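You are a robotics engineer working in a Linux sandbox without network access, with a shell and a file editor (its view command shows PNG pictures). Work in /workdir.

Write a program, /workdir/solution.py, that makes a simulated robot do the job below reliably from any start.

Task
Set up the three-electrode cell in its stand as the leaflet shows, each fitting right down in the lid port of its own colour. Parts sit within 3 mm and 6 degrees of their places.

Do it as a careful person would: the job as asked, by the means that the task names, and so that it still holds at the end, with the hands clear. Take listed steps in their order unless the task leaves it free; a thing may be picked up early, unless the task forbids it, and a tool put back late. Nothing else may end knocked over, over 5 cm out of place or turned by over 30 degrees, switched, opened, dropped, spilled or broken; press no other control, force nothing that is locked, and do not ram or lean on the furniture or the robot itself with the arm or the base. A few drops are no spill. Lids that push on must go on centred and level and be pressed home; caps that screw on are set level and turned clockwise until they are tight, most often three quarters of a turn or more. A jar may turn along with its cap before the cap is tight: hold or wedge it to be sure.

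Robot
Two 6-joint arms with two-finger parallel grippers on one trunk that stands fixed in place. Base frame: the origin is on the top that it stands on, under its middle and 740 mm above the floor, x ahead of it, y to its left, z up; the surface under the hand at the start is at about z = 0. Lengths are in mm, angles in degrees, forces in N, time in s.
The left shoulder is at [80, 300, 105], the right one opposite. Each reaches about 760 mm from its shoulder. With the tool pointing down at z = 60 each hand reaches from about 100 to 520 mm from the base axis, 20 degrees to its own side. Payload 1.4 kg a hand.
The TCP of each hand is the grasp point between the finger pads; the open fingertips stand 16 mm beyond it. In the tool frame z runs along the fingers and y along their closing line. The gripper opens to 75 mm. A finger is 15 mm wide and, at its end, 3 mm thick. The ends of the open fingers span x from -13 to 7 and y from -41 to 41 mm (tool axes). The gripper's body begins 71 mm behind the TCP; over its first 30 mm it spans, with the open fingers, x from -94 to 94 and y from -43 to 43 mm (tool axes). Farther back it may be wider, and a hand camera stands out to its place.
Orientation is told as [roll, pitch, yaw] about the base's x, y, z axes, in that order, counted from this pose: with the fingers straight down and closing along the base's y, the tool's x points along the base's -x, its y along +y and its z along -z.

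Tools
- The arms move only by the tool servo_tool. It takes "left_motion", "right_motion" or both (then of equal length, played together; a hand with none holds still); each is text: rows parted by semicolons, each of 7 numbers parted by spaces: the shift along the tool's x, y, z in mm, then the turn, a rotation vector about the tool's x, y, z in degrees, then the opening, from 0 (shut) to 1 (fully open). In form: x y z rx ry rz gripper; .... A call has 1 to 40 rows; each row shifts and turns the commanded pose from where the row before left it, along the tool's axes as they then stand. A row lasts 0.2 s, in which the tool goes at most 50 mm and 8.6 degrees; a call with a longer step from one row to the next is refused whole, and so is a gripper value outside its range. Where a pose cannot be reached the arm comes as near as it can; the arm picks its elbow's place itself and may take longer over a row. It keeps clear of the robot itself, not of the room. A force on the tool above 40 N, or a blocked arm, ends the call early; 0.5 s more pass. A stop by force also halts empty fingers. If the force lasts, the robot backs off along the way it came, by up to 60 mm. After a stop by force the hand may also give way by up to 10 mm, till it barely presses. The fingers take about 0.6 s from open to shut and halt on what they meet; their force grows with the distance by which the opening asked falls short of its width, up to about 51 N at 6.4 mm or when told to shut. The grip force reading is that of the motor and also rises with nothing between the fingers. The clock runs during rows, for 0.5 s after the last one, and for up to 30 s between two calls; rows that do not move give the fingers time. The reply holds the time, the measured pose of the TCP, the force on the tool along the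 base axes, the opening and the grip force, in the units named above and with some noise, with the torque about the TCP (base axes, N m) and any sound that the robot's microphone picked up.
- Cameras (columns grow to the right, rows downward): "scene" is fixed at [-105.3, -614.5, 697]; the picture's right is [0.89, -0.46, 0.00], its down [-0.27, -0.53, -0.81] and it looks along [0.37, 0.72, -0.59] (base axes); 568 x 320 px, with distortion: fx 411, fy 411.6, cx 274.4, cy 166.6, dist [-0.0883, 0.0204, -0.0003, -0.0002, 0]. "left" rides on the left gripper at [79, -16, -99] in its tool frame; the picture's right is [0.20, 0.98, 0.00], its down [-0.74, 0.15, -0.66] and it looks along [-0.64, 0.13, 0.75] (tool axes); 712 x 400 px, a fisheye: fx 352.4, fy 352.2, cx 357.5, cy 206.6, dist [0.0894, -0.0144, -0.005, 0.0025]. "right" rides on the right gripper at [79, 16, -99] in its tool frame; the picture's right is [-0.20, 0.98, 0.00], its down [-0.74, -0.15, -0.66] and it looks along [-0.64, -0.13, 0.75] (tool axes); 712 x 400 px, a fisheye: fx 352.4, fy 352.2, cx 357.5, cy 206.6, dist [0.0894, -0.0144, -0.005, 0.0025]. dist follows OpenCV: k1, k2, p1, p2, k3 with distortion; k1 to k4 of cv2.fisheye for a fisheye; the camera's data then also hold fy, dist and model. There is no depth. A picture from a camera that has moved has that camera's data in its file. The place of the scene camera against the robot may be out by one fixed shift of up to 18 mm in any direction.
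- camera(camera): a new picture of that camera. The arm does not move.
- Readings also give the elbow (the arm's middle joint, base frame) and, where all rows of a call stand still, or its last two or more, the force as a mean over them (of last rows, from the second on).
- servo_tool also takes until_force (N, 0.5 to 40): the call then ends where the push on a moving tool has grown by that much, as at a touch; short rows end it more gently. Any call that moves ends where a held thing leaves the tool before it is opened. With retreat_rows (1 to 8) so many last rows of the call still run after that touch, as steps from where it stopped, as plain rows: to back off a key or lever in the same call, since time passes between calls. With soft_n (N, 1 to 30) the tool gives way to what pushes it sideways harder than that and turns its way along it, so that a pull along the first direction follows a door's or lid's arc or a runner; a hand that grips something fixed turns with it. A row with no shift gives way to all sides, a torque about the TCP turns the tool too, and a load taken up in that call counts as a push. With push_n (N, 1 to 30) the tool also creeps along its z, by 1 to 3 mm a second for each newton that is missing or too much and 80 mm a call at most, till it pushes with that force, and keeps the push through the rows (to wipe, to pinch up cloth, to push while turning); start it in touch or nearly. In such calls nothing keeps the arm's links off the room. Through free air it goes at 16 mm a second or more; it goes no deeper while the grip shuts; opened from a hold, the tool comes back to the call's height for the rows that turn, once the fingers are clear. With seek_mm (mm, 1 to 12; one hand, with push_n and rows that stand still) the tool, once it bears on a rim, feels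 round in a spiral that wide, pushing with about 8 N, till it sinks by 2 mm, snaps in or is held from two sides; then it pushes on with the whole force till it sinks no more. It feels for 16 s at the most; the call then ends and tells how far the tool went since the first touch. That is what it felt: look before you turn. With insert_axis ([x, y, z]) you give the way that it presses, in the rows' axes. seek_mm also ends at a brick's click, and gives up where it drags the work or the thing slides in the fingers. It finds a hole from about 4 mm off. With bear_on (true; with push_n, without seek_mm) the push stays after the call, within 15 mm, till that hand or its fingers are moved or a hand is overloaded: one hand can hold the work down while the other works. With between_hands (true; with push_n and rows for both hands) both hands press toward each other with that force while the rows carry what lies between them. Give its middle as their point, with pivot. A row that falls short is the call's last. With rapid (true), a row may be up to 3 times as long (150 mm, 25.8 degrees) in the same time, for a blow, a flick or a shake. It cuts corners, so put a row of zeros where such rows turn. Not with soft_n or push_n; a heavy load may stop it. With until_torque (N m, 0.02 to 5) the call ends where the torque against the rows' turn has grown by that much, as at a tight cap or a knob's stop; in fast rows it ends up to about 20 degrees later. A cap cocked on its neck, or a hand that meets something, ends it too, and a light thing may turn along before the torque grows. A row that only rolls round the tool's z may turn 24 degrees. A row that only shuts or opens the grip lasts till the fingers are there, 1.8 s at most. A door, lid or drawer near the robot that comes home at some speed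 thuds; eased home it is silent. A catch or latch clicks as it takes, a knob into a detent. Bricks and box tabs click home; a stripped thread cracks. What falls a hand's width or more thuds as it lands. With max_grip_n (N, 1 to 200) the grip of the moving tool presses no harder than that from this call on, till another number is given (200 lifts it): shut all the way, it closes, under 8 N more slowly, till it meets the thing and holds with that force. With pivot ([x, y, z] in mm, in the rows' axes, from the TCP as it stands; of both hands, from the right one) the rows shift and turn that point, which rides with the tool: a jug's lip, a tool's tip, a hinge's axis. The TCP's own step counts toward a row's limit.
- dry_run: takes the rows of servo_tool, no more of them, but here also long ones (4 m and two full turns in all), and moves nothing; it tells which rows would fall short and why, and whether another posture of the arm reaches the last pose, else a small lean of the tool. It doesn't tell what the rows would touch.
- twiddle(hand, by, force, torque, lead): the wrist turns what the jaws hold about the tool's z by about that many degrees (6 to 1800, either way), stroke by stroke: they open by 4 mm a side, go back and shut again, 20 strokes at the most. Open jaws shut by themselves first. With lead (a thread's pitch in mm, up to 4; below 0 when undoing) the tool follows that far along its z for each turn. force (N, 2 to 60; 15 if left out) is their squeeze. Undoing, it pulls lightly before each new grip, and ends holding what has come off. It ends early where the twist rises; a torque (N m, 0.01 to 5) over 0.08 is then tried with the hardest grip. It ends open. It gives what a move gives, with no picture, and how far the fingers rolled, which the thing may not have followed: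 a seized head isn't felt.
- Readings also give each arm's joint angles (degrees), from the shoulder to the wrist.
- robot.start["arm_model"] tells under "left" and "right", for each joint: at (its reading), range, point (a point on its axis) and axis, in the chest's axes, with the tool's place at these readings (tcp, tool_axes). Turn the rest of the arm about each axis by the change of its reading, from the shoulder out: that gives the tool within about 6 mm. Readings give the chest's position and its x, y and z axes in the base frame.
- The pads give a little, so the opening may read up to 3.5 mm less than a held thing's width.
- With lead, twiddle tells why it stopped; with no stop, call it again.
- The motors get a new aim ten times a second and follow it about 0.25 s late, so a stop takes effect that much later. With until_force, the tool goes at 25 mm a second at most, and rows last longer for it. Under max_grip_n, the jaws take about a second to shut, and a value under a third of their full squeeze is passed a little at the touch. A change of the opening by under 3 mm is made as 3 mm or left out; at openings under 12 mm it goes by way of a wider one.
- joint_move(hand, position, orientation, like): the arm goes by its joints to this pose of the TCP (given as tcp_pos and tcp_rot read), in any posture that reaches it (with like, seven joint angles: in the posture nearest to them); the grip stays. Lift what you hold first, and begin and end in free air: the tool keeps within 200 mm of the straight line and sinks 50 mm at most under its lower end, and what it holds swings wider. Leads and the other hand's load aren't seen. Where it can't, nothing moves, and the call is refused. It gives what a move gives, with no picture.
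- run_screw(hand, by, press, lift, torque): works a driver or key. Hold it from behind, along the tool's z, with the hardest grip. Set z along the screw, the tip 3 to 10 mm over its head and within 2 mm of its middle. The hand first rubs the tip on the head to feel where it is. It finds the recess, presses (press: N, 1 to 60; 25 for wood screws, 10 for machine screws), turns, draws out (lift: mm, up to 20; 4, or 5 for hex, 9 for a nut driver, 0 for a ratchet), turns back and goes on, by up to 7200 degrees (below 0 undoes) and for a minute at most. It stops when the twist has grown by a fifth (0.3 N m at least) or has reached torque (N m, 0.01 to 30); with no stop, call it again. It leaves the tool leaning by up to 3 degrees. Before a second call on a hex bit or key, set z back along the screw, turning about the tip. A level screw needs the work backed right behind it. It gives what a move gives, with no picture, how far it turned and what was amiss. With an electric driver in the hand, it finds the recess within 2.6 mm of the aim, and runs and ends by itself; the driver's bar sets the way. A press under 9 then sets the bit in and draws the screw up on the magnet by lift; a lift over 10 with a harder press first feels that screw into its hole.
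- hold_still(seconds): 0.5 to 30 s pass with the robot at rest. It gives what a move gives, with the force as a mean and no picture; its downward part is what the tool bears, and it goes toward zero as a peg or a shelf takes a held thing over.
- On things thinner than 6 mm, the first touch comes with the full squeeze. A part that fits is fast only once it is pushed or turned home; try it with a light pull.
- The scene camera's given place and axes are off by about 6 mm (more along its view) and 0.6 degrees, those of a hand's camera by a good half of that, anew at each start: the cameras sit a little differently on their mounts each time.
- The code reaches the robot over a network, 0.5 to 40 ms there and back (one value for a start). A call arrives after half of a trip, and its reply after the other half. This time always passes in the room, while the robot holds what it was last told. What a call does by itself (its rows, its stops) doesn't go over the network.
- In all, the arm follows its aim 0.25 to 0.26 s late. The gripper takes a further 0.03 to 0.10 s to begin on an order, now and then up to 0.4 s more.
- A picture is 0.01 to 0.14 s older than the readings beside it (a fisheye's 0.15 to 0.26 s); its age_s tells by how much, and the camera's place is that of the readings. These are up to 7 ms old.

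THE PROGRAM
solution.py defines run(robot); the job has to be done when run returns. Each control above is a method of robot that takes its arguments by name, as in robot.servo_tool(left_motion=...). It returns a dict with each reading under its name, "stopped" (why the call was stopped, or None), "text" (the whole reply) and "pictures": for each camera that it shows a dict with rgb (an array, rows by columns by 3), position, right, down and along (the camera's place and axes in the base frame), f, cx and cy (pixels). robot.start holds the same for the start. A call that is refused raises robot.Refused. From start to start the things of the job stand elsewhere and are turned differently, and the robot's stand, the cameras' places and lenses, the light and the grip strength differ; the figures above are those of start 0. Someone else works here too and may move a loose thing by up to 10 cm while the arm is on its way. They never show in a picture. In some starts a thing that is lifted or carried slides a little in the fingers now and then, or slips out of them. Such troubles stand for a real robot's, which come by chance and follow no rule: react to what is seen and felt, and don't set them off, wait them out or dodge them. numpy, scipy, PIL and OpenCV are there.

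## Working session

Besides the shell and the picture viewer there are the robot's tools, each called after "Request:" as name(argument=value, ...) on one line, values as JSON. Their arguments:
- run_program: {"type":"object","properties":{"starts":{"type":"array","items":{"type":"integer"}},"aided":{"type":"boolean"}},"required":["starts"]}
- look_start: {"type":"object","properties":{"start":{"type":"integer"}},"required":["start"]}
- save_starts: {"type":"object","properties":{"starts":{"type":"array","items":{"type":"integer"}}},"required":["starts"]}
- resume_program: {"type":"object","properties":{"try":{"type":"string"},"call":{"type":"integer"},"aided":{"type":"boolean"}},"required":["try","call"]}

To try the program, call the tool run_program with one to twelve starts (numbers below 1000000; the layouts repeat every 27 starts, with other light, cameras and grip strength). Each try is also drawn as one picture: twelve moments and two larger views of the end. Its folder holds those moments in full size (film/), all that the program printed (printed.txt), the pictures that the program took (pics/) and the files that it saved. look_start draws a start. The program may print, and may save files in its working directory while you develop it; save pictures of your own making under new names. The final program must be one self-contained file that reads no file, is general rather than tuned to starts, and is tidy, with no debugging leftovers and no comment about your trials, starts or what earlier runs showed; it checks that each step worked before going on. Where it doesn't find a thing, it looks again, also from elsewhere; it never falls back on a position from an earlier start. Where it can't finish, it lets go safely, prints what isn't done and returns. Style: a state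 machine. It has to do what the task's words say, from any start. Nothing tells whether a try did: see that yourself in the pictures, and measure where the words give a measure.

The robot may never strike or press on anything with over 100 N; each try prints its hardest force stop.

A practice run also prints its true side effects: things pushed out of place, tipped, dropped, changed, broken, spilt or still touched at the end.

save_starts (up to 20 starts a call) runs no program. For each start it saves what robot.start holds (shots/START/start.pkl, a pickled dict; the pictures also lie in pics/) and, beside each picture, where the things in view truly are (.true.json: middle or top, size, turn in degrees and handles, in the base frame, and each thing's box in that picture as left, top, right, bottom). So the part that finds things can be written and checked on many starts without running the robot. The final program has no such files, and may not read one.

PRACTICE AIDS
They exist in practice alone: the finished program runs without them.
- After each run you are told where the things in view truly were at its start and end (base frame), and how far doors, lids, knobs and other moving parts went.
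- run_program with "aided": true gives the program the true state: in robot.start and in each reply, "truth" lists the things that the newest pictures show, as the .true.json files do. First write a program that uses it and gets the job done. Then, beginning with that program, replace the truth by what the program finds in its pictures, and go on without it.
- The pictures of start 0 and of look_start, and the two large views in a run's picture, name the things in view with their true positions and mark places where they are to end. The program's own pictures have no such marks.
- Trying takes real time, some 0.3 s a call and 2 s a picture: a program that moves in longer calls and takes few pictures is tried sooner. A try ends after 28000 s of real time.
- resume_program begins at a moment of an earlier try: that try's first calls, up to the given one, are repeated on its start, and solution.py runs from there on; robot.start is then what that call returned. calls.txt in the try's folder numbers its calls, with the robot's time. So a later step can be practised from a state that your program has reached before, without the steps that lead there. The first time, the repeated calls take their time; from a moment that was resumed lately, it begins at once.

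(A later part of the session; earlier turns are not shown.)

```bash
cd /workdir; cat src/30_room.py src/40_view.py src/45_shapes.py
```

```text
# ---------------------------------------------------------------- keeping clear

POLE = np.array([[0, 0, 35, 58]] + [[-0.15 * z, 0, z, 52] for z in range(90, 560, 50)], float)


CLUTTER = 150


def block_gaps(blocks, points):
    """The distance of points from the nearest block (x, y, yaw, half length, half width, rounding, top)."""
    gap = np.full(points.shape[:-1], 999.0)
    for x, y, yaw, a, b, r, top in blocks:
        u, v = points[..., 0] - x, points[..., 1] - y
        c, s = np.cos(yaw), np.sin(yaw)
        side = np.hypot(np.maximum(np.abs(u * c + v * s) - a, 0), np.maximum(np.abs(v * c - u * s) - b, 0)) - r
        above = points[..., 2] - top
        gap = np.minimum(gap, np.where((side > 0) & (above > 0), np.hypot(side, above), np.maximum(side, above)))
    return gap


class Room:
    """What one arm must keep clear of: the table, blocks on it, the camera pole and the other arm's balls.

    Outside the open areas, which are given as blocks too, it also stays above whatever else may stand on the table.
    If there is a floor, the blocks that a part stands on, the fingertips may come close to it and to the table.
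    """

    def __init__(self, arm, blocks, others, in_hand, areas, floor=None):
        self.arm, self.blocks, self.in_hand, self.areas, self.floor = arm, blocks, in_hand, areas, floor
        self.others = np.vstack([POLE, others])

    def clearance(self, q):
        """The least gap around the arm for each row of joint angles."""
        if len(q) > 1000:
            return np.concatenate([self.clearance(q[k:k + 1000]) for k in range(0, len(q), 1000)])
        valid = self.arm.spare(q) > -1
        centres, radii = self.arm.balls(self.arm.true_frames(q[valid]), self.in_hand)
        foot, upper = len(LINK_BALLS[0]), len(LINK_BALLS[0]) + len(LINK_BALLS[1])
        hand = len(radii) - len(self.in_hand)
        ground = np.minimum(block_gaps(self.floor or [], centres[:, foot:]), centres[:, foot:, 2])
        leeway = 0 if self.floor is None else np.where(radii[foot:] < 4, 10, 0)
        near = np.minimum(block_gaps(self.blocks, centres[:, foot:]), ground + leeway) - radii[foot:]
        low = np.maximum(centres[:, upper:, 2] - CLUTTER, -block_gaps(self.areas, centres[:, upper:])) - radii[upper:]
        apart = distances(centres[:, foot:], self.others[:, :3]) - radii[foot:, None] - self.others[:, 3]
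        own = distances(centres[:, hand:], centres[:, :upper]) - radii[hand:, None] - radii[:upper]
        gap = np.full(len(q), -99.0)
        gap[valid] = np.min([near.min(1), low.min(1) + 10, apart.min((1, 2)) - 10, own.min((1, 2)) + 5], 0)
        return gap

    def apart(self, q):
        """The least gap between the arm and the other arm."""
        centres, radii = self.arm.balls(self.arm.true_frames(q), self.in_hand)
        return (distances(centres, self.others[len(POLE):, :3]) - radii[:, None] - self.others[len(POLE):, 3]).min((1, 2))

    def passable(self, a, b, margin):
        """Which of the straight lines in joint space from a to b are free."""
        a, b = np.broadcast_arrays(a, b)
        free = np.ones(len(a), bool)
        steps = int(np.abs(b - a).max(initial=0) / (2 * RAD)) + 2
        for part in (np.array([0.5]), np.linspace(0.1, 0.9, 6), np.linspace(0, 1, steps)):
            k = np.flatnonzero(free)
            if len(k):
                q = a[k, None] + part[:, None] * (b[k] - a[k])[:, None]
                free[k] = self.clearance(q.reshape(-1, 6)).reshape(len(k), -1).min(1) > margin
        return free

    def route(self, start, goal, level=None):
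        """A dense free line of joint angles. With level, a tool pose, the tool keeps that pose's lean on the way."""
        margin = min(20, self.clearance(np.array([start, goal])).min() - 1.5)
        corners = [start, goal] if self.passable(start[None], goal[None], margin)[0] else self.detour(start, goal, margin, level)
        return np.concatenate([np.linspace(a, b, int(np.abs(b - a).max() / RAD) + 2)[1:] for a, b in zip(corners, corners[1:])])

    def detour(self, start, goal, margin, level):
        arm, n = self.arm, 600
        ends = np.array([start, goal])
        if level is None:
            stops = ends[RNG.integers(0, 2, n)] + RNG.normal(0, 1, (n, 6)) * RNG.uniform(5, 35, (n, 1)) * RAD
        else:
            T = arm.fk(start + RNG.choice([0, 0, 0.3, 0.5, 0.7, 1, 1], (n, 1)) * (goal - start))
            places = T[:, :3, 3] + RNG.normal(0, 1, (n, 3)) * RNG.uniform(10, 90, (n, 1)) + [0, 0, 30]
            stops = arm.ik(shift(places) @ turn(2, yaw_of(T) - yaw_of(level) + RNG.normal(0, 0.15, n)) @ shift(-level[:3, 3]) @ level)
        stops = stops[arm.spare(stops) > 2]
        stops = stops[self.clearance(stops) > margin]
        stops = stops[np.argsort(effort(stops - start) + effort(stops - goal))[:160]]
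        leave, reach = self.passable(start[None], stops, margin), self.passable(stops, goal[None], margin)
        if (leave & reach).any():
            return [start, stops[np.argmax(leave & reach)], goal]
        a, b = (g.ravel() for g in np.meshgrid(np.flatnonzero(leave), np.flatnonzero(reach)))
        best = np.argsort(effort(stops[a] - start) + effort(stops[a] - stops[b]) + effort(stops[b] - goal))[:600]
        a, b = stops[a[best]], stops[b[best]]
        free = self.passable(a, b, margin)
        if not free.any():
            raise Trouble("no free way for the %s arm" % arm.side)
        return [start, a[np.argmax(free)], b[np.argmax(free)], goal]


def distances(A, B):
    square = (A * A).sum(-1)[..., :, None] + (B * B).sum(-1)[..., None, :] - 2 * A @ np.swapaxes(B, -1, -2)
    return np.sqrt(np.maximum(square, 0))


def effort(change):
    return norm(change * [1, 1, 1, 0.6, 0.5, 0.3])


# ---------------------------------------------------------------- pictures

class Lens:
    """The fisheye of a hand camera, and the part of its picture that the own gripper hides."""

    def __init__(self, picture, arm):
        self.f = np.array([picture["f"], picture.get("fy", picture["f"])])
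        self.c = np.array([picture["cx"], picture["cy"]])
        self.k = np.array(picture["dist"])
        self.size = np.array(picture["rgb"].shape[1::-1])
        self.hidden = self.gripper_mask(arm.lens_seat(), arm.width)

    def pixel(self, X):
        r = np.hypot(X[..., 0], X[..., 1]) + 1e-9
        t = np.minimum(np.arctan2(r, X[..., 2]), 1.5)
        t2, k = t * t, self.k
        return X[..., :2] * (t * (1 + t2 * (k[0] + t2 * (k[1] + t2 * (k[2] + t2 * k[3])))) / r)[..., None] * self.f + self.c

    def ray(self, uv):
        m = (np.asarray(uv, float) - self.c) / self.f
        d = t = norm(m)[..., None] + 1e-12
        for _ in range(12):
            t2, k = t * t, self.k
            t = d / (1 + t2 * (k[0] + t2 * (k[1] + t2 * (k[2] + t2 * k[3]))))
        return np.concatenate([m / d * np.sin(t), np.cos(t)], -1)

    def holds(self, uv, border=3):
        return ((uv > border) & (uv < self.size - 1 - border)).all(-1)

    def gripper_mask(self, mount, width):
        mask = np.zeros(self.size[::-1], np.uint8)
        parts = [[(x, side * (width / 2 + y), z) for z, near, far, thick in FINGER[k:k + 2] for x in (near, far) for y in (0, thick)]
                 for side in (-1, 1) for k in range(len(FINGER) - 1)]
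        parts += [[(x, y, z) for x, z in ((-80, -58), (12, -58), (12, -90)) for y in (y0, y0 + 20)] for y0 in range(-70, 70, 20)]
        for part in parts:
            cv2.fillConvexPoly(mask, cv2.convexHull(self.pixel(apply(inv(mount), part)).astype(np.int32)), 1)
        return cv2.dilate(mask, np.ones((7, 7), np.uint8)) > 0

    def usable(self, uv):
        ok = self.holds(uv)
        k = np.clip(np.rint(uv).astype(int), 0, self.size - 1)
        return ok & ~self.hidden[k[..., 1], k[..., 0]]

    def shows(self, eye, points, border, reach):
        """Which points a camera at eye has well inside its picture and within reach."""
        X = apply(inv(eye), points)
        uv = self.pixel(X)
        return self.usable(uv) & self.holds(uv, border) & (norm(X) < reach)


TABLE = np.array([95, 118, 138], np.float32)


class View:
    """A hand camera's picture, its colours set right by the table's."""

    def __init__(self, picture, arm, fingers=False):
        self.lens, self.arm = Lens(picture, arm), arm
        rgb = np.asarray(picture["rgb"], np.float32)
        self.rgb = rgb * TABLE / self.table_colour(rgb, arm.hand() @ arm.lens_seat())
        self.lens.hidden &= not fingers
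        self.image = cv2.GaussianBlur(138 * (self.rgb / 138) ** 1.5, (0, 0), 0.6)
        self.slopes, self.maps = {}, None

    def table_colour(self, rgb, eye):
        """The commonest bluish colour among the pixels that look onto the table."""
        uv = np.mgrid[4:self.lens.size[0]:8, 4:self.lens.size[1]:8].reshape(2, -1).T
        rays = self.lens.ray(uv) @ eye[:3, :3].T
        foot = eye[:3, 3] - rays * (eye[2, 3] / np.minimum(rays[:, 2:], -1e-3))
        on = (foot[:, 0] > 0) & (foot[:, 0] < 650) & (np.abs(foot[:, 1]) < 700) & ~self.lens.hidden[uv[:, 1], uv[:, 0]]
        colours = rgb[uv[on, 1], uv[on, 0]] + 1
        blue = np.log(colours[:, 2] / colours[:, 0])
        colours = colours[(colours[:, 1] > 35) & (blue < 0.8)]
        if len(colours) < 100:
            return TABLE
        blue = np.log(colours[:, 2] / colours[:, 0])
        return np.median(colours[blue > np.percentile(blue, 85) - 0.1], 0)

    def slope(self, blur):
        """The colour gradients, along columns and rows, of the picture blurred by so many pixels."""
        if blur not in self.slopes:
            soft = cv2.GaussianBlur(self.rgb, (0, 0), blur)
            slopes = np.stack([cv2.Sobel(soft, cv2.CV_32F, 1 - k, k, scale=blur * 2.5 / 8) for k in (0, 1)], 2)
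            slopes[self.lens.hidden] = 0
            slopes[[0, -1]] = slopes[:, [0, -1]] = 0
            self.slopes[blur] = slopes
        return self.slopes[blur]


# ---------------------------------------------------------------- what the things look like

# How an edge shows: the mix of red, green and blue that is greater on its inner side. LINE is a thin light line, and
# ROD a shaft of any colour that has like edges on both sides. BARE and METAL are looks of areas only.
LIGHT, DARK, RED, GREEN, BLUE, YELLOW, GLASS, LINE, ROD, BARE, METAL = range(11)
MIX = np.array([[0.33, 0.4, 0.27], [-0.33, -0.4, -0.27], [0.6, -0.5, -0.3], [-0.6, 0.7, -0.5], [-0.7, -0.2, 0.6],
                [0.45, 0.3, -0.75], [0.9, 0.9, -0.8], [0.6, 0.8, 0.5], [0, 0, 0]], np.float32)
ROD_RADIUS, BEVEL = 2.95, 0.2


class Shape:
    """A thing as edge samples to fit, solids that hide them, groups of spots of one look to find it by (tried at
    the yaws), and blocks (middle along y, half length, half width, rounding, top) to keep clear of."""

    def __init__(self):
        self.samples, self.sides, self.tubes, self.boxes = [], [], [], []
        self.spots, self.yaws, self.blocks = [], np.arange(0, 360, 8), []

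    def add(self, points, along, out, faces, look, outline):
        """An outline shows where just one of its two faces does, any other edge where both do."""
        n = len(points)
        self.samples.append(np.hstack([np.broadcast_to(v, (n, 3)) for v in (points, along, out, *faces)]
                                      + [np.tile([look, outline], (n, 1))]))

    def ring(self, centre, r, look, n, wall=0, cap=1, outline=False, inward=False):
        """A level circle between a cap that faces up or down and a wall that faces out, in or (0) is not there."""
        a = (np.arange(n) + 0.3) * 2 * np.pi / n
        out = np.c_[np.cos(a), np.sin(a), 0 * a]
        side = wall * out if wall else cap * UP
        self.add(centre + r * out, np.cross(UP, out), side + cap * UP if outline else -out if inward else out,
                 (side, cap * UP), look, outline)

    def cylinder(self, r, low, high, look, step, rims=(-1, 1), solid=True):
        n = int(np.clip(2 * np.pi * r / step, 10, 72))
        for cap in rims:
            self.ring([0, 0, high - BEVEL if cap > 0 else low + BEVEL], r - BEVEL, look, n, 1, cap, True)
        self.sides += [(r, z, look) for z in np.linspace(low + 1.5, high - 1.5, int((high - low) / step + 0.01))]
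        if solid:
            self.tubes.append((r, 0, low, high, look))

    def box(self, low, high, look, step):
        low, high = np.array(low, float), np.array(high, float)
        self.boxes.append((low, high))
        for i in range(3):
            e, f, g = np.roll(np.eye(3), -i, 0)
            t = np.linspace(low[i] + 3, high[i] - 3, int((high[i] - low[i]) / step + 0.01))
            for a, b in ((-1, -1), (-1, 1), (1, -1), (1, 1)):
                at = (low + high) / 2 * (1 - e) + (high - low) / 2 * (a * f + b * g)
                if i < 2:
                    self.add(at + t[:, None] * e, e, a * f + b * g, (a * f, b * g), look, True)

    def edges(self, eye):
        """All samples as (point, tangent, outward, look), and which of them show from eye."""
        E = np.vstack(self.samples)
        sight = unit(eye - E[:, :3])
        one, two = (E[:, 9:12] * sight).sum(1), (E[:, 12:15] * sight).sum(1)
        shows = np.where(E[:, 16] > 0, (one * two < 0) & (np.minimum(abs(one), abs(two)) > 0.03), (one > 0.1) & (two > 0.1))
        E = E[:, np.r_[:9, 15]]
        if self.sides:
            r, z, look = np.array(self.sides * 2).T
            a = np.arctan2(eye[1], eye[0]) + np.repeat([1, -1], len(self.sides)) * np.arccos(np.minimum(r / (norm(eye[:2]) + 1e-6), 1))
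            out = np.c_[np.cos(a), np.sin(a), 0 * a]
            E = np.vstack([E, np.c_[r[:, None] * out + z[:, None] * UP, 0 * out + UP, out, look]])
            shows = np.r_[shows, norm(eye[:2]) > r + 2]
        shows &= ~self.hides(E[:, :3], eye, -0.6, range(GLASS))
        coloured = (E[:, 9] >= RED) & (E[:, 9] <= YELLOW)
        shows &= ~(coloured & self.hides(E[:, :3], E[:, :3] + 30 * unit(E[:, :3] - eye), -0.6, range(RED, GLASS)))
        return E, shows

    def hides(self, points, eye, grow, looks=range(BARE)):
        """Which points lie behind the solids of these looks, grown by so many mm, when seen from eye."""
        d = eye - points + 1e-9
        hidden = np.zeros(len(points), bool)
        for r, bore, low, high, look in self.tubes:
            if look in looks:
                t = np.sort([(low - grow - points[:, 2]) / d[:, 2], (high + grow - points[:, 2]) / d[:, 2]], 0)
                t0, t1 = np.maximum(t[0], 0), np.minimum(t[1], 1)
                nearest = np.clip(-(points[:, :2] * d[:, :2]).sum(1) / (d[:, :2] ** 2).sum(1), t0, t1)
                off = [norm(points[:, :2] + k[:, None] * d[:, :2]) for k in (nearest, t0, t1)]
                hidden |= (t1 > t0) & (off[0] < r + grow) & (np.maximum(off[1], off[2]) > bore - grow * (bore > 0))
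        for low, high in self.boxes if LIGHT in looks else []:
            t = np.sort([(low - grow - points) / d, (high + grow - points) / d], 0)
            hidden |= np.minimum(t[1].min(1), 1) > np.maximum(t[0].max(1), 0)
        return hidden


def circle(r, z, n, at=(0, 0)):
    a = (np.arange(n) + 0.5) * 2 * np.pi / n
    return np.c_[at[0] + r * np.cos(a), at[1] + r * np.sin(a), z + 0 * a]


def mirrored(points):
    return np.unique([(x * i, y * j, z) for x, y, z in points for i in (-1, 1) for j in (-1, 1)], axis=0)


# The fittings in the leaflet's order: their ports on the lid, slots along the rack, heights and lengths below the collar.
PORTS = dict(black=(0, -17.5), yellow=(0, 17.5), red=(-17.5, 0), blue=(17.5, 0), green=(0, 0))
SLOTS = dict(black=0, yellow=80, red=-80, blue=40, green=-40)
LOOKS = dict(black=DARK, yellow=YELLOW, red=RED, blue=BLUE, green=GREEN)
HEAD_TOP = dict(black=15, yellow=30, red=44, blue=58, green=72)
SHAFT = dict(black=17, yellow=62, red=62, blue=62, green=62)
RACK_TOP, LID_TOP = 78, 20


def stand_shape():
    s = Shape()
    s.ring([0, 0, 35], 36.83, LIGHT, 64, 1, 1, True)
    s.ring([0, 0, 33.4], 29, LIGHT, 64, -1, 1, True)
    s.ring([0, 0, 15.5], 36.83, LIGHT, 64, 1)
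    s.ring([0, 0, 15.5], 29, LIGHT, 64, -1, inward=True)
    for screw in mirrored([(58, 43, 15.75)]):
        s.ring(screw, 2.86, LIGHT, 8)
    s.box([-69.8, -54.8, 4.05], [69.8, 54.8, 14.33], DARK, 6)
    s.tubes += [(36.83, 29, 15.5, 33.4, LIGHT), (36.83, 30.6, 15.5, 35, LIGHT)]
    s.spots = [(LIGHT, circle(33, 35, 14)), (DARK, mirrored([(64, 49, 15), (64, 20, 15), (45, 49, 15), (20, 50, 15)])),
               (BARE, mirrored([(80, 45, 5), (80, 15, 5), (60, 65, 5), (25, 65, 5)]))]
    s.blocks = [(0, 70, 55, 0, 16), (0, 0, 0, 37, 35)]
    return s


def lid_shape():
    s = Shape()
    s.cylinder(29.5, 9.4, LID_TOP, LIGHT, 3)
    s.tubes.append((25.5, 0, 0, 9.4, LIGHT))
    for name, at in PORTS.items():
        s.ring([*at, LID_TOP], 7.93, LOOKS[name], 20)
        s.ring([*at, LID_TOP], 4.46, LOOKS[name], 12, inward=True)
        s.spots.append((LOOKS[name], circle(6, LID_TOP, 5, at)))
    s.spots += [(LIGHT, circle(22, LID_TOP, 4)), (BARE, circle(42, 10, 8))]
    s.blocks = [(0, 0, 0, 29.5, LID_TOP)]
    return s


def cell_shape():
    s = Shape()
    s.cylinder(28.5, 0, 70, GLASS, 3, (-1,), False)
    s.tubes.append((27.5, 26, 1, 68, GLASS))
    s.ring([0, 0, 69.3], 28.3, GLASS, 56)
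    s.ring([0, 0, 69.3], 25.9, GLASS, 56, inward=True)
    s.ring([0, 0, 3.7], 25.25, GLASS, 48)
    for z in (29.2, 39.2, 49.2):
        s.ring([0, 0, z], 28.6, LINE, 56, 1)
    s.spots = [(GLASS, circle(20, 4, 10)), (GLASS, circle(22, 40, 8)), (GLASS, circle(26, 69, 10)), (BARE, circle(35, 0, 16))]
    s.blocks, s.yaws = [(0, 0, 0, 28.5, 70)], [0]
    return s


def rack_shape():
    s = Shape()
    s.boxes = np.array([[(-115, -35, 0), (115, 35, 8)], [(-105, -15, 62), (105, 15, RACK_TOP)],
                        [(-105, -15, 0), (-95, 15, 62)], [(95, -15, 0), (105, 15, 62)]], float)
    s.spots = [(METAL, mirrored([(98, 8, RACK_TOP), (60, 8, RACK_TOP), (20, 8, RACK_TOP)])),
               (BARE, mirrored([(100, 50, 0), (40, 50, 0), (128, 20, 0)]))]
    s.blocks, s.yaws = [(0, 115, 35, 0, 8), (0, 105, 15, 0, RACK_TOP)], np.arange(0, 360, 3)
    return s


def leaflet_shape():
    """Its origin is the middle of its lower edge; the sheet leans back along y."""
    s = Shape()
    s.spots = [(LIGHT, [(x, 6, 10) for x in np.linspace(-200, 200, 11)]),
               (LIGHT, [(x, 0.55 * z, z) for x in (-200, -70, 70, 200) for z in (60, 120, 180)]),
               (DARK, [(x, 0.55 * z, z) for x in (140, 193) for z in (35, 55, 75)]),
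               (BARE, [(x, -14, 0) for x in np.linspace(-200, 200, 11)]),
               (BARE, [(x, y, 0) for x in (-226, 226) for y in (-5, 5)])]
    s.blocks = [(97 + 0.27 * z, 215, 97 - 0.27 * z, 0, z + 45) for z in range(0, 265, 45)]
    s.yaws = np.arange(-170, -10, 3)
    return s


def fitting_shape(name):
    """Its origin is under its collar, where it rests on the rack or the lid."""
    s, top, look = Shape(), HEAD_TOP[name], LOOKS[name]
    if name == "black":
        s.cylinder(6, 0, top, DARK, 1.5)
        s.cylinder(3, -SHAFT[name], 0, DARK, 1.5, (-1,))
        s.blocks = [(0, 0, 0, 6, top)]
        return s
    s.cylinder(5.2, 0, 3.5, look, 1.5, (-1,))
    s.cylinder(4, 3.5, top - 20, look, 2, ())
    s.cylinder(6, top - 20, top, look, 1.5)
    if name == "green":
        s.cylinder(ROD_RADIUS, -SHAFT[name], 0, DARK, 2, (-1,))
    else:
        s.cylinder(ROD_RADIUS, (16 if name == "red" else 2) - SHAFT[name], -2, ROD, 3, (), False)
    s.blocks = [(0, 0, 0, 6, top), (0, 0, 0, 2, top + 8)]
    return s


def fingers_shape(width):
    s = Shape()
    for side in (-1, 1):
        corners = np.array([[-28.5, 0, -14], [-5.5, 0, 16], [6.7, 0, 16], [6.7, 2.8, 16], [7.6, 4.95, 0]])
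        corners = (corners + [0, width / 2, 0]) * [1, side, 1]
        outward = [0, -side, 0], [0, -side, 0], [1, 0, 1], [0, side, 0]
        for a, b, n, out in zip(corners, corners[1:], (14, 6, 2, 10), outward):
            s.add(np.linspace(a, b, n + 2)[1:-1], unit(b - a), out, ([1, 0, -1],) * 2, DARK, False)
    return s


SHAPES = dict(stand=stand_shape(), lid=lid_shape(), rack=rack_shape(), **{name: fitting_shape(name) for name in list(PORTS)[::-1]},
              cell=cell_shape(), leaflet=leaflet_shape())
```

```bash
cd /workdir; cat src/50_fit.py src/55_model.py src/60_eyes.py
```

```text
# ---------------------------------------------------------------- fitting a shape to a picture

def trace(view, M, E):
    """Edge samples in the picture: pixels, outward normals, and how the pixels move with a small pose after M."""
    X = apply(M, E[:, :3])
    uv = view.lens.pixel(X)
    J = np.stack([(view.lens.pixel(X + 0.01 * axis) - uv) / 0.01 for axis in M[:3, :3].T], -1)
    along, out = (np.einsum("nij,nj->ni", J, E[:, k:k + 3]) for k in (3, 6))
    normal = unit(along[:, ::-1] * [1, -1])
    normal *= np.where((normal * out).sum(1) < 0, -1, 1)[:, None]
    return uv, normal, np.concatenate([J, np.cross(E[:, None, :3], J)], -1)


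def find_edges(view, uv, normal, looks, reach, gauge):
    """Along each normal, the offset and strength of the likeliest edge within reach pixels; rods are gauge wide."""
    def section(middle):
        at = middle[:, None, None] + s[:, None, None] * normal[:, None, None] + np.linspace(-1, 1, 5)[:, None] * along[:, None, None]
        at = at.reshape(len(uv), -1, 2).astype(np.float32)
        return cv2.remap(view.image, at, None, cv2.INTER_CUBIC, borderMode=cv2.BORDER_REPLICATE).reshape(len(uv), -1, 5, 3).mean(2)

    s = np.arange(-np.ceil(reach.max()) - 2, np.ceil(reach.max()) + 2.1, 0.5)
    along = normal[:, ::-1] * [1, -1] * np.where(looks == ROD, 4, 1.2)[:, None]
    cut = section(uv)
    level = np.einsum("nsc,nc->ns", cut, MIX[looks])
    strength = np.where((looks == LINE)[:, None], level[:, 3:-3] - (level[:, :-6] + level[:, 6:]) / 2, level[:, 2:-4] - level[:, 4:-2])
    if ROD in looks:
        other = section(uv - gauge[:, None] * normal)
        one, two = cut[:, 2:-4] - cut[:, 4:-2], other[:, 4:-2] - other[:, 2:-4]
        alike = (one * two).sum(-1) / (np.maximum(norm(one), norm(two)) + 1e-6)
        strength = np.where((looks == ROD)[:, None], np.sqrt(np.maximum(alike, 0) * (norm(one) + norm(two))), strength)
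    before, here, after = strength[:, :-2], strength[:, 1:-1], strength[:, 2:]
    s = s[4:-4] / reach[:, None]
    merit = np.where((here >= before) & (here > after) & (np.abs(s) <= 1), np.minimum(here, 25) * np.exp(-s * s), 0)
    at = np.arange(len(uv)), merit.argmax(1)
    a, b, c = before[at], here[at], after[at]
    return s[at] * reach + 0.25 * (a - c) / np.minimum(a - 2 * b + c, -1e-6), np.where(merit[at] > 0, b, 0)


def root(S):
    values, vectors = np.linalg.eigh((S + S.T) / 2)
    return vectors * np.sqrt(np.maximum(values, 1e-14))


def rough_fit(view, M, E, spread):
    """The small pose after M, within the covariance spread, that best lays the samples on edges of their look."""
    E = E[E[:, 9] < LINE]
    E = E[::len(E) // 120 + 1]
    uv, normal, J = trace(view, M, E)
    L, looks = root(spread), E[:, 9].astype(int)
    moves = (J @ L).reshape(-1, 6) / np.sqrt(len(E))
    _, sizes, ways = np.linalg.svd(moves, full_matrices=False)
    weight = (normal[:, :, None] * -MIX[looks][:, None]).reshape(-1, 6).astype(np.float32)
    typical = np.where(looks == GLASS, 8, 25)
    best, width = np.zeros((1, 6)), np.full(6, 1.3)
    for blur in (6, 3, 3, 1.5, 1.5, 1):
        if blur > 1.5 and sizes[0] * width[0] < blur:
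            continue
        n = 2500 if len(best) == 1 and sizes[0] > 4 else 700
        z = np.vstack([best, best[RNG.integers(0, len(best), n)] + RNG.normal(0, 1, (n, 6)) * width @ ways])
        at = np.clip(np.rint(uv + np.einsum("nij,kj->kni", J @ L, z)).astype(int), 0, view.lens.size - 1)
        slope = np.einsum("kni,ni->kn", view.slope(blur).reshape(-1, 6)[at[..., 1] * view.lens.size[0] + at[..., 0]], weight)
        score = np.tanh(slope / typical).mean(1) - 0.004 * (z * z).sum(1)
        best = z[np.argsort(-score)[:12]]
        width = np.minimum(0.6, 0.45 * blur / (sizes + 1e-9))
    return L @ best[0]


class Fit:
    """A shape's pose in the camera's frame, fitted to the edges from a guess with the covariance spread.

    support is the share of the samples in sight that lie on an edge; information and pull give the cost
    of a further small pose d as d.information.d / 2 - pull.d, from the edges alone.
    """

    def __init__(self, view, shape, guess, spread, in_sight=None):
        self.view, self.shape, self.in_sight = view, shape, in_sight
        self.M, self.support, self.surprise = guess, 0.0, np.inf
        E = self.samples()
        self.count = (E[:, 9] < LINE).sum()
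        if self.count < 12:
            return
        d = rough_fit(view, guess, E, spread)
        prior = np.eye(6 + len(MIX)) / 0.25 ** 2
        prior[:6, :6] = np.linalg.inv(spread + np.diag([1e-4] * 3 + [1e-9] * 3))
        for reach in (4, 3, 2.5, 2, 1.5):
            self.M = guess @ small(d)
            if reach in (4, 2.5):
                E = self.samples()
            if (E[:, 9] < LINE).sum() < 8:
                return
            uv, normal, J = trace(view, self.M, E)
            looks = E[:, 9].astype(int)
            J = np.einsum("ni,nij->nj", normal, J)
            gauge = 2 * ROD_RADIUS * (J[:, :3] * E[:, 6:9]).sum(1)
            offset, strength = find_edges(view, uv, normal, looks, np.where(looks == ROD, 1.5, 1) * reach, gauge)
            # Blur makes all edges of one look seem a little swollen or shrunk; that is fitted along with the pose.
            J = np.c_[J, np.eye(len(MIX))[looks]]
            step, far = np.zeros(len(prior)), np.r_[d, np.zeros(len(MIX))]
            variance = 0.25 ** 2 + (2.0 / (strength + 1e-3)) ** 2
            for _ in range(3):
                miss = offset - J @ step
                weight = (strength > 2) / variance / (1 + miss ** 2 / (variance + (0.25 * reach) ** 2)) ** 2
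                weight *= min(1, 50 / len(E))
                A = J.T @ (J * weight[:, None])
                step += np.linalg.solve(A + prior, J.T @ (weight * miss) - prior @ (far + step))
            d = unsmall(small(d) @ small(step[:6]))
        self.M, miss = guess @ small(d), offset - J @ step
        self.information = A[:6, :6] - A[:6, 6:] @ np.linalg.solve(A[6:, 6:] + prior[6:, 6:], A[6:, :6])
        self.pull = J[:, :6].T @ (weight * miss)
        self.good = (np.abs(miss) < 0.9) & (strength > np.where(looks < GLASS, 6, 3))
        self.support = self.good[looks != ROD].mean()
        self.surprise = d @ prior[:6, :6] @ d
        self.E, self.found, self.normal, self.weight, self.miss, self.strength = E, uv + offset[:, None] * normal, normal, weight, miss, strength #DEV

    def samples(self):
        E, shows = self.shape.edges(inv(self.M)[:3, 3])
        X = apply(self.M, E[:, :3])
        facing = shows.sum()
        shows &= self.view.lens.usable(self.view.lens.pixel(X))
        if self.in_sight:
            shows[shows] = self.in_sight(X[shows])
        self.share = shows.sum() / max(facing, 1)
        self.index = np.flatnonzero(shows) #DEV
        return E[shows]


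def likeness(view):
    """For each look, how much each pixel has of it, from 0 to 1."""
    def ramp(v, none, full):
        return np.clip((v - none) / (full - none), 0, 1)

    r, g, b = np.log((cv2.GaussianBlur(view.rgb, (0, 0), 0.7) + 4) / (TABLE + 4)).transpose(2, 0, 1)
    bright = (r + g + b) / 3
    maps = {RED: ramp(r - g, 0.4, 0.75), GREEN: ramp(np.minimum(g - b, g - r + 0.15), 0.16, 0.32),
            BLUE: ramp(np.minimum(b - g, b - r - 0.05), 0.06, 0.22), YELLOW: ramp(np.minimum(g - b, r - b - 0.2), 0.25, 0.5),
            DARK: ramp(bright, 0.05, -0.25) * ramp(b - r, 0, -0.1),
            BARE: ramp(g - b, 0.06, 0.025) * ramp(b - r, -0.2, -0.1) * ramp(b - g, 0.16, 0.08) * ramp(bright, -0.9, -0.6)}
    plain = 1 - np.max([maps[look] for look in (RED, GREEN, BLUE, YELLOW)], 0)
    maps[LIGHT] = plain * ramp(bright, 0.1, 0.35) * ramp(b - r, -0.03, -0.13)
    maps[METAL] = plain * ramp(b - r, -0.08, -0.18) * ramp(bright, -0.5, -0.2)
    maps[GLASS] = plain * ramp(g - b, 0.015, 0.06) * ramp(bright, -0.3, -0.1) * ramp(bright, 0.5, 0.3) * ramp(b - r, -0.32, -0.22)
    return {look: np.where(view.lens.hidden, UNSEEN, m).astype(np.float32) for look, m in maps.items()}


UNSEEN = 0.15


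def candidates(view, eye, spots, yaws, low, high, step):
    """Upright poses on the table between two corners where the spots have their looks, as (score, pose), best first."""
    if view.maps is None:
        view.maps = likeness(view)
    rim = int(max(norm(np.array(points)[:, :2]).max() for _, points in spots) / step) + 2
    size = ((np.array(high) - low) / step).astype(int) + 1
    grid = low + step * np.mgrid[-rim:size[0] + rim, -rim:size[1] + rim].transpose(1, 2, 0)
    planes = {}
    for look, z in {(look, p[2]) for look, points in spots for p in points}:
        uv = view.lens.pixel(apply(inv(eye), np.dstack([grid, np.full(grid.shape[:2], z)]))).astype(np.float32)
        planes[look, z] = cv2.remap(view.maps[look], uv, None, cv2.INTER_LINEAR, borderValue=UNSEEN)
    best, best_yaw = np.zeros(size, np.float32), np.zeros(size)
    for yaw in yaws:
        score = 1
        for look, points in spots:
            cells = np.rint(apply(turn(2, yaw * RAD), points)[:, :2] / step).astype(int) + rim
            hits = sum(planes[look, p[2]][i:i + size[0], j:j + size[1]] for p, (i, j) in zip(points, cells))
            score = score * (hits / len(points) + 0.03)
        best_yaw[score > best] = yaw * RAD
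        best = np.maximum(best, score)
    peaks = np.argwhere((best == cv2.dilate(best, np.ones((11, 11)))) & (best > 0.25 ** len(spots)))
    peaks = sorted(map(tuple, peaks), key=lambda k: -best[k])[:5]
    return [(best[k] ** (1 / len(spots)), upright(*(low + step * np.array(k)), 0, best_yaw[k])) for k in peaks]


# ---------------------------------------------------------------- where everything is

class Thing:
    """A part of the job. Its pose is kept relative to its parent: the table (None), another thing or an arm."""

    def __init__(self, name, slot):
        self.name, self.shape, self.slot = name, SHAPES[name], slot
        self.parent, self.local = None, None
        self.lost = True

    def root(self):
        """The thing at the bottom of the pile that this one belongs to."""
        return self.parent.root() if isinstance(self.parent, Thing) else self

    def placed(self):
        return not self.lost and not self.root().lost


class Model:
    """A Kalman filter over the errors of both arms and the poses of all things."""

    def __init__(self, arms):
        n = len(ERROR_MEAN)
        self.arms = arms
        self.things = {name: Thing(name, slice(2 * n + 6 * k, 2 * n + 6 * k + 6)) for k, name in enumerate(SHAPES)}
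        self.x = np.r_[ERROR_MEAN, ERROR_MEAN, np.zeros(6 * len(SHAPES))]
        self.P = np.diag(np.r_[ERROR_SIGMA, ERROR_SIGMA, np.zeros(6 * len(SHAPES))] ** 2)
        self.last = {arm: arm.q for arm in arms}
        for k, arm in enumerate(arms):
            arm.slot = slice(k * n, k * n + n)
            arm.error = self.x[arm.slot]
            self.update(lambda x: self.pose(arm, x), arm.tcp, np.diag([3.5 ** -2] * 3 + [0] * 3))

    def pose(self, node, x=None):
        x = self.x if x is None else x
        if node is None:
            return np.eye(4)
        if isinstance(node, Arm):
            return node.true_frames(node.q, x[..., node.slot])[-1]
        return self.pose(node.parent, x) @ node.local @ small(x[..., node.slot])

    def eye(self, arm, x=None):
        return self.pose(arm, x) @ arm.lens_seat(None if x is None else x[..., arm.slot])

    def linearise(self, predict, M, x):
        d = unsmall(inv(M) @ predict(x + np.vstack([0 * x, 1e-5 * np.eye(len(x))])))
        return d[0], (d[1:] - d[0]).T / 1e-5

    def expect(self, predict):
        """A pose that follows from the state, and its covariance."""
        M = predict(self.x)
        H = self.linearise(predict, M, self.x)[1]
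        return M, H @ self.P @ H.T

    def update(self, predict, M, information, pull=np.zeros(6)):
        """Takes in that the pose predict(state) was measured as M."""
        damp = np.linalg.inv(np.eye(6) + information * (0.08 * UNITS) ** 2)
        information, pull, x = damp @ information, damp @ pull, self.x
        for _ in range(3):
            d, H = self.linearise(predict, M, x)
            gain = self.P @ H.T @ np.linalg.inv(np.eye(6) + information @ H @ self.P @ H.T)
            x = self.x + gain @ (pull - information @ (d + H @ (self.x - x)))
        self.x[:] = x
        self.P -= gain @ information @ H @ self.P
        self.P = (self.P + self.P.T) / 2

    def age(self):
        """Lets the unexplained rest of each arm's error fade with the way that the arm has come."""
        for arm in self.arms:
            if self.last[arm] is not arm.q:
                keep = np.exp(-(effort(arm.q - self.last[arm]) / RAD + 2) / 45)
                k = arm.slot.start + np.r_[REST, STRAY]
                self.x[k] *= keep
                self.P[k] *= keep
                self.P[:, k] *= keep
                self.P[k, k] += (1 - keep ** 2) * ERROR_SIGMA[np.r_[REST, STRAY]] ** 2
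                self.last[arm] = arm.q

    def put(self, thing, parent, local, spread):
        """Forgets all about a thing's pose and starts from this one."""
        thing.parent, thing.local, thing.lost = parent, local, False
        self.x[thing.slot] = self.P[thing.slot] = self.P[:, thing.slot] = 0
        self.loosen(thing, spread)

    def loosen(self, thing, spread):
        self.P[thing.slot, thing.slot] += spread

    def slack(self, thing):
        """How far a thing may slide unnoticed on the table, in its seat or in the fingers."""
        if isinstance(thing.parent, Arm):
            return spread_about(inv(thing.local), np.array([2, 0.2, 3, 0.4, 5, 0.4])) + doubt(0, 0, 2, 0, 0, 2)
        return NUDGED if thing.parent is None else doubt(0.4, 0.4, 0.2, 1, 1, 4)

    def children(self, parent):
        return [name for name, thing in self.things.items() if thing.parent is parent and not thing.lost]

    def blocks(self, things):
        """Blocks (x, y, yaw, half length, half width, rounding, top) around those things that stand somewhere."""
        blocks = []
        for thing in things:
            if thing.local is not None and thing.root().local is not None and thing.root().parent is None:
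                M = self.pose(thing)
                for y, a, b, r, top in thing.shape.blocks:
                    x, y, z = apply(M, [(0, y, top)])[0]
                    blocks.append((x, y, yaw_of(M), a, b, r, z))
        return blocks

    def save(self):
        return self.x.copy(), self.P.copy(), [(t, t.parent, t.local, t.lost) for t in self.things.values()]

    def restore(self, saved):
        self.x[:], self.P[:] = saved[:2]
        for thing, *state in saved[2]:
            thing.parent, thing.local, thing.lost = state


# ---------------------------------------------------------------- looking

def doubt(*sigma):
    """The covariance of a small pose with these deviations in mm and degrees."""
    return np.diag(np.square(sigma * UNITS))


ON_TABLE = doubt(100, 100, 0.1, 0.03, 0.03, 10)
IN_HOLE = doubt(0.3, 0.3, 0.15, 0.5, 0.5, 0.01)
NUDGED = doubt(4, 4, 0, 0, 0, 4)
BLUR = doubt(0.25, 0.25, 0.25, 0.1, 0.1, 0.1)
BENCH = np.array([[0, -680], [680, 680]])
FOUND = dict(stand=0.6, lid=0.45, cell=0.55, rack=0.6, leaflet=0.7)
SUPPORT = dict(stand=0.55, lid=0.6, cell=0.45, black=0.58, yellow=0.55, red=0.6, blue=0.6, green=0.62)


class Eyes:
    """Takes pictures and keeps the model up to date with what they show."""

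    def __init__(self, robot, model):
        self.robot, self.model, self.things = robot, model, model.things
        self.label = 0.0
        self.spots = np.mgrid[60:620:40, -640:641:40, 20:21].reshape(3, -1).T.astype(float)
        self.unseen = {name: np.ones(len(self.spots)) for name in FOUND}
        for arm in model.arms:
            self.seat_camera(View(robot.start["pictures"][arm.side], arm, fingers=True))

    def seat_camera(self, view):
        """Finds where the camera sits on the hand from the fingers that it sees."""
        def fingers(x):
            return inv(view.arm.lens_seat(x[..., view.arm.slot]))

        fit = Fit(view, fingers_shape(view.arm.width), *self.model.expect(fingers))
        if fit.support > 0.6:
            self.model.update(fingers, fit.M, fit.information, fit.pull)

    def oriented(self, arm):
        """Whether the arm's camera knows which way is up."""
        spread = self.model.expect(lambda x: inv(self.model.eye(arm, x)))[1]
        return spread[3, 3] + spread[4, 4] < (1.3 * RAD) ** 2

    def look(self, arm):
        """Takes a picture. Returns, for the things that should show in it, whether they did."""
        self.model.age()
        view = View(self.robot.camera(camera=arm.side)["pictures"][arm.side], arm)
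        seen = {}
        for name in ("stand", "lid", "rack", "cell", "leaflet", *PORTS):
            thing = self.things[name]
            if name not in ("stand", "lid") and not self.oriented(arm):
                break
            if name not in seen and not thing.lost:
                seen.update(self.track(view, thing))
            if name in FOUND and thing.parent is None and (thing.lost or seen.get(name) is False):
                seen.update(self.find(view, thing))
        if self.oriented(arm):
            covered = view.lens.shows(self.model.eye(arm), self.spots, 35, 560)
            for weights in self.unseen.values():
                weights[covered] *= 0.15
        return seen

    def unhidden(self, eyes, points, but):
        """Which points no thing hides from their eyes."""
        free = np.ones(len(points), bool)
        for other in self.things.values():
            if other is not but and other.placed():
                M = inv(self.model.pose(other))
                free &= ~other.shape.hides(apply(M, points), apply(M, eyes), 0.3)
        return free

    def free_sight(self, arm, eye, points, but):
        """Which points are hidden from an arm's camera at eye neither by a thing nor by an arm."""
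        free = self.unhidden(eye[None], points, but)
        for each in self.model.arms:
            free &= ~each.hides(each.q, points, eye[None], each is not arm)
        return free

    def fit(self, view, thing, M, spread):
        eye = self.model.eye(view.arm)
        fit = Fit(view, thing.shape, M, spread + BLUR, lambda X: self.free_sight(view.arm, eye[:3, 3], apply(eye, X), thing))
        fit.shows = fit.count >= 18 and (thing.name in PORTS or fit.share > 0.25)
        fit.holds = fit.shows and fit.support > SUPPORT[thing.name] and fit.surprise < 30
        return fit

    def sighting(self, view, thing):
        return lambda x: inv(self.model.eye(view.arm, x)) @ self.model.pose(thing, x)

    def take_in(self, view, thing, fit):
        self.model.update(self.sighting(view, thing), fit.M, fit.information, fit.pull)
        if thing.name == "stand":
            self.read_label(view, fit.M)
        return {thing.name: True}

    def track(self, view, thing):
        """Looks for a thing where it should be, and if it is not there, as far off as it may have slid."""
        if thing.name == "leaflet" or not thing.placed():
            return {}
        if thing.name == "rack":
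            seen = {}
            for name in sorted(self.model.children(thing), key=SUPPORT.get, reverse=True):
                seen.update(self.track(view, self.things[name]))
            return {**seen, "rack": sum(seen.values()) >= len(seen) / 2} if seen else {}
        M, spread = self.model.expect(self.sighting(view, thing))
        if norm(M[:3, 3]) > (800 if thing.name == "stand" else 480):
            return {}
        fit = self.fit(view, thing, M, spread)
        if fit.shows and not fit.holds:
            slack = self.model.slack(thing)
            fit = self.fit(view, thing, M, spread + slack)
            if fit.holds:
                self.model.loosen(thing, slack)
        if fit.holds:
            return self.take_in(view, thing, fit)
        return {thing.name: False} if fit.count >= 30 and (thing.name in PORTS or fit.share > 0.5) else {}

    def find(self, view, thing):
        """Looks for a thing that stands on the table: all over it, or around the place that it has left."""
        model, name, eye = self.model, thing.name, self.model.eye(view.arm)
        was = model.pose(thing) if thing.local is not None else None
        region = BENCH if thing.lost else was[:2, 3] + [[-140], [140]]
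        spots = thing.shape.spots + [(LOOKS[n], [(SLOTS[n], 0, RACK_TOP + k * HEAD_TOP[n]) for k in (0.3, 0.6, 0.85)])
                                     for n in model.children(thing) if name == "rack"]
        for score, W in candidates(view, eye, spots, thing.shape.yaws, *region, 8 if name == "leaflet" else 3):
            if score < FOUND[name] or self.crowded(thing, W):
                continue
            if name == "stand" and was is not None and abs(wrap(yaw_of(W) - yaw_of(was))) > np.pi / 2:
                W = W @ turn(2, np.pi)
            if name in SUPPORT:
                fit = self.fit_afresh(view, thing, W)
                if fit.holds:
                    if thing.lost or not self.agrees(view, thing, fit):
                        self.model.put(thing, None, W, ON_TABLE)
                    return self.take_in(view, thing, fit)
                continue
            saved = model.save()
            model.put(thing, None, W, doubt(5, 5, 0.1, 0.03, 0.03, 2.5))
            seen = {name: True} if name == "leaflet" else self.track(view, thing)
            if seen.get(name):
                return seen
            model.restore(saved)
        return {}

    def fit_afresh(self, view, thing, W):
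        """Fits a thing that was spotted at W: its bearing is known then, its distance and lean hardly."""
        M, spread = self.model.expect(lambda x: inv(self.model.eye(view.arm, x)) @ W)
        sight = unit(inv(M)[:3, 3])
        bearing = np.zeros((6, 6))
        bearing[:3, :3] = (np.eye(3) - np.outer(sight, sight)) / 4 ** 2
        spread = np.linalg.inv(np.linalg.inv(spread + ON_TABLE) + bearing)
        fit = self.fit(view, thing, M, spread)
        fit = self.fit(view, thing, fit.M, spread / 4) if fit.support > 0.25 and fit.surprise < 30 else fit
        fit.holds &= fit.share > 0.5 and fit.count > 60
        return fit

    def agrees(self, view, thing, fit):
        M, spread = self.model.expect(self.sighting(view, thing))
        d = unsmall(inv(M) @ fit.M)
        return d @ np.linalg.solve(np.eye(6) + fit.information @ (spread + BLUR), fit.information @ d) < 25

    def crowded(self, thing, W):
        """Whether another known thing already stands at W."""
        blocks = self.model.blocks([t for t in self.things.values() if t.root() is not thing and t.name != "leaflet"])
        return thing.name != "leaflet" and block_gaps(blocks, W[:3, 3]) < 15

    def read_label(self, view, M):
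        """Weighs up whether the stand's label is on the long side towards its -y (above 0) or on the other."""
        eye = inv(M)[:3, 3]
        side = np.sign(eye[1])
        points = np.array([(x, 55 * side, z) for x in np.r_[-30:31:2, -62:-44:2, 46:63:2] for z in (7, 8.5, 10)])
        uv, pose = view.lens.pixel(apply(M, points)), self.model.pose(self.things["stand"])
        tall = norm(uv[0] - uv[2]) / 3
        if abs(eye[1]) > 120 and tall > 0.45 and view.lens.usable(uv).all():
            if self.free_sight(view.arm, apply(pose, [eye])[0], apply(pose, points), self.things["stand"]).all():
                level = cv2.remap(view.rgb, uv[None].astype(np.float32), None, cv2.INTER_LINEAR)[0].mean(1)
                lettering = level[:93].mean() - level[93:].mean()
                self.label -= side * tall * np.clip(lettering - 8, -8, 8)
```

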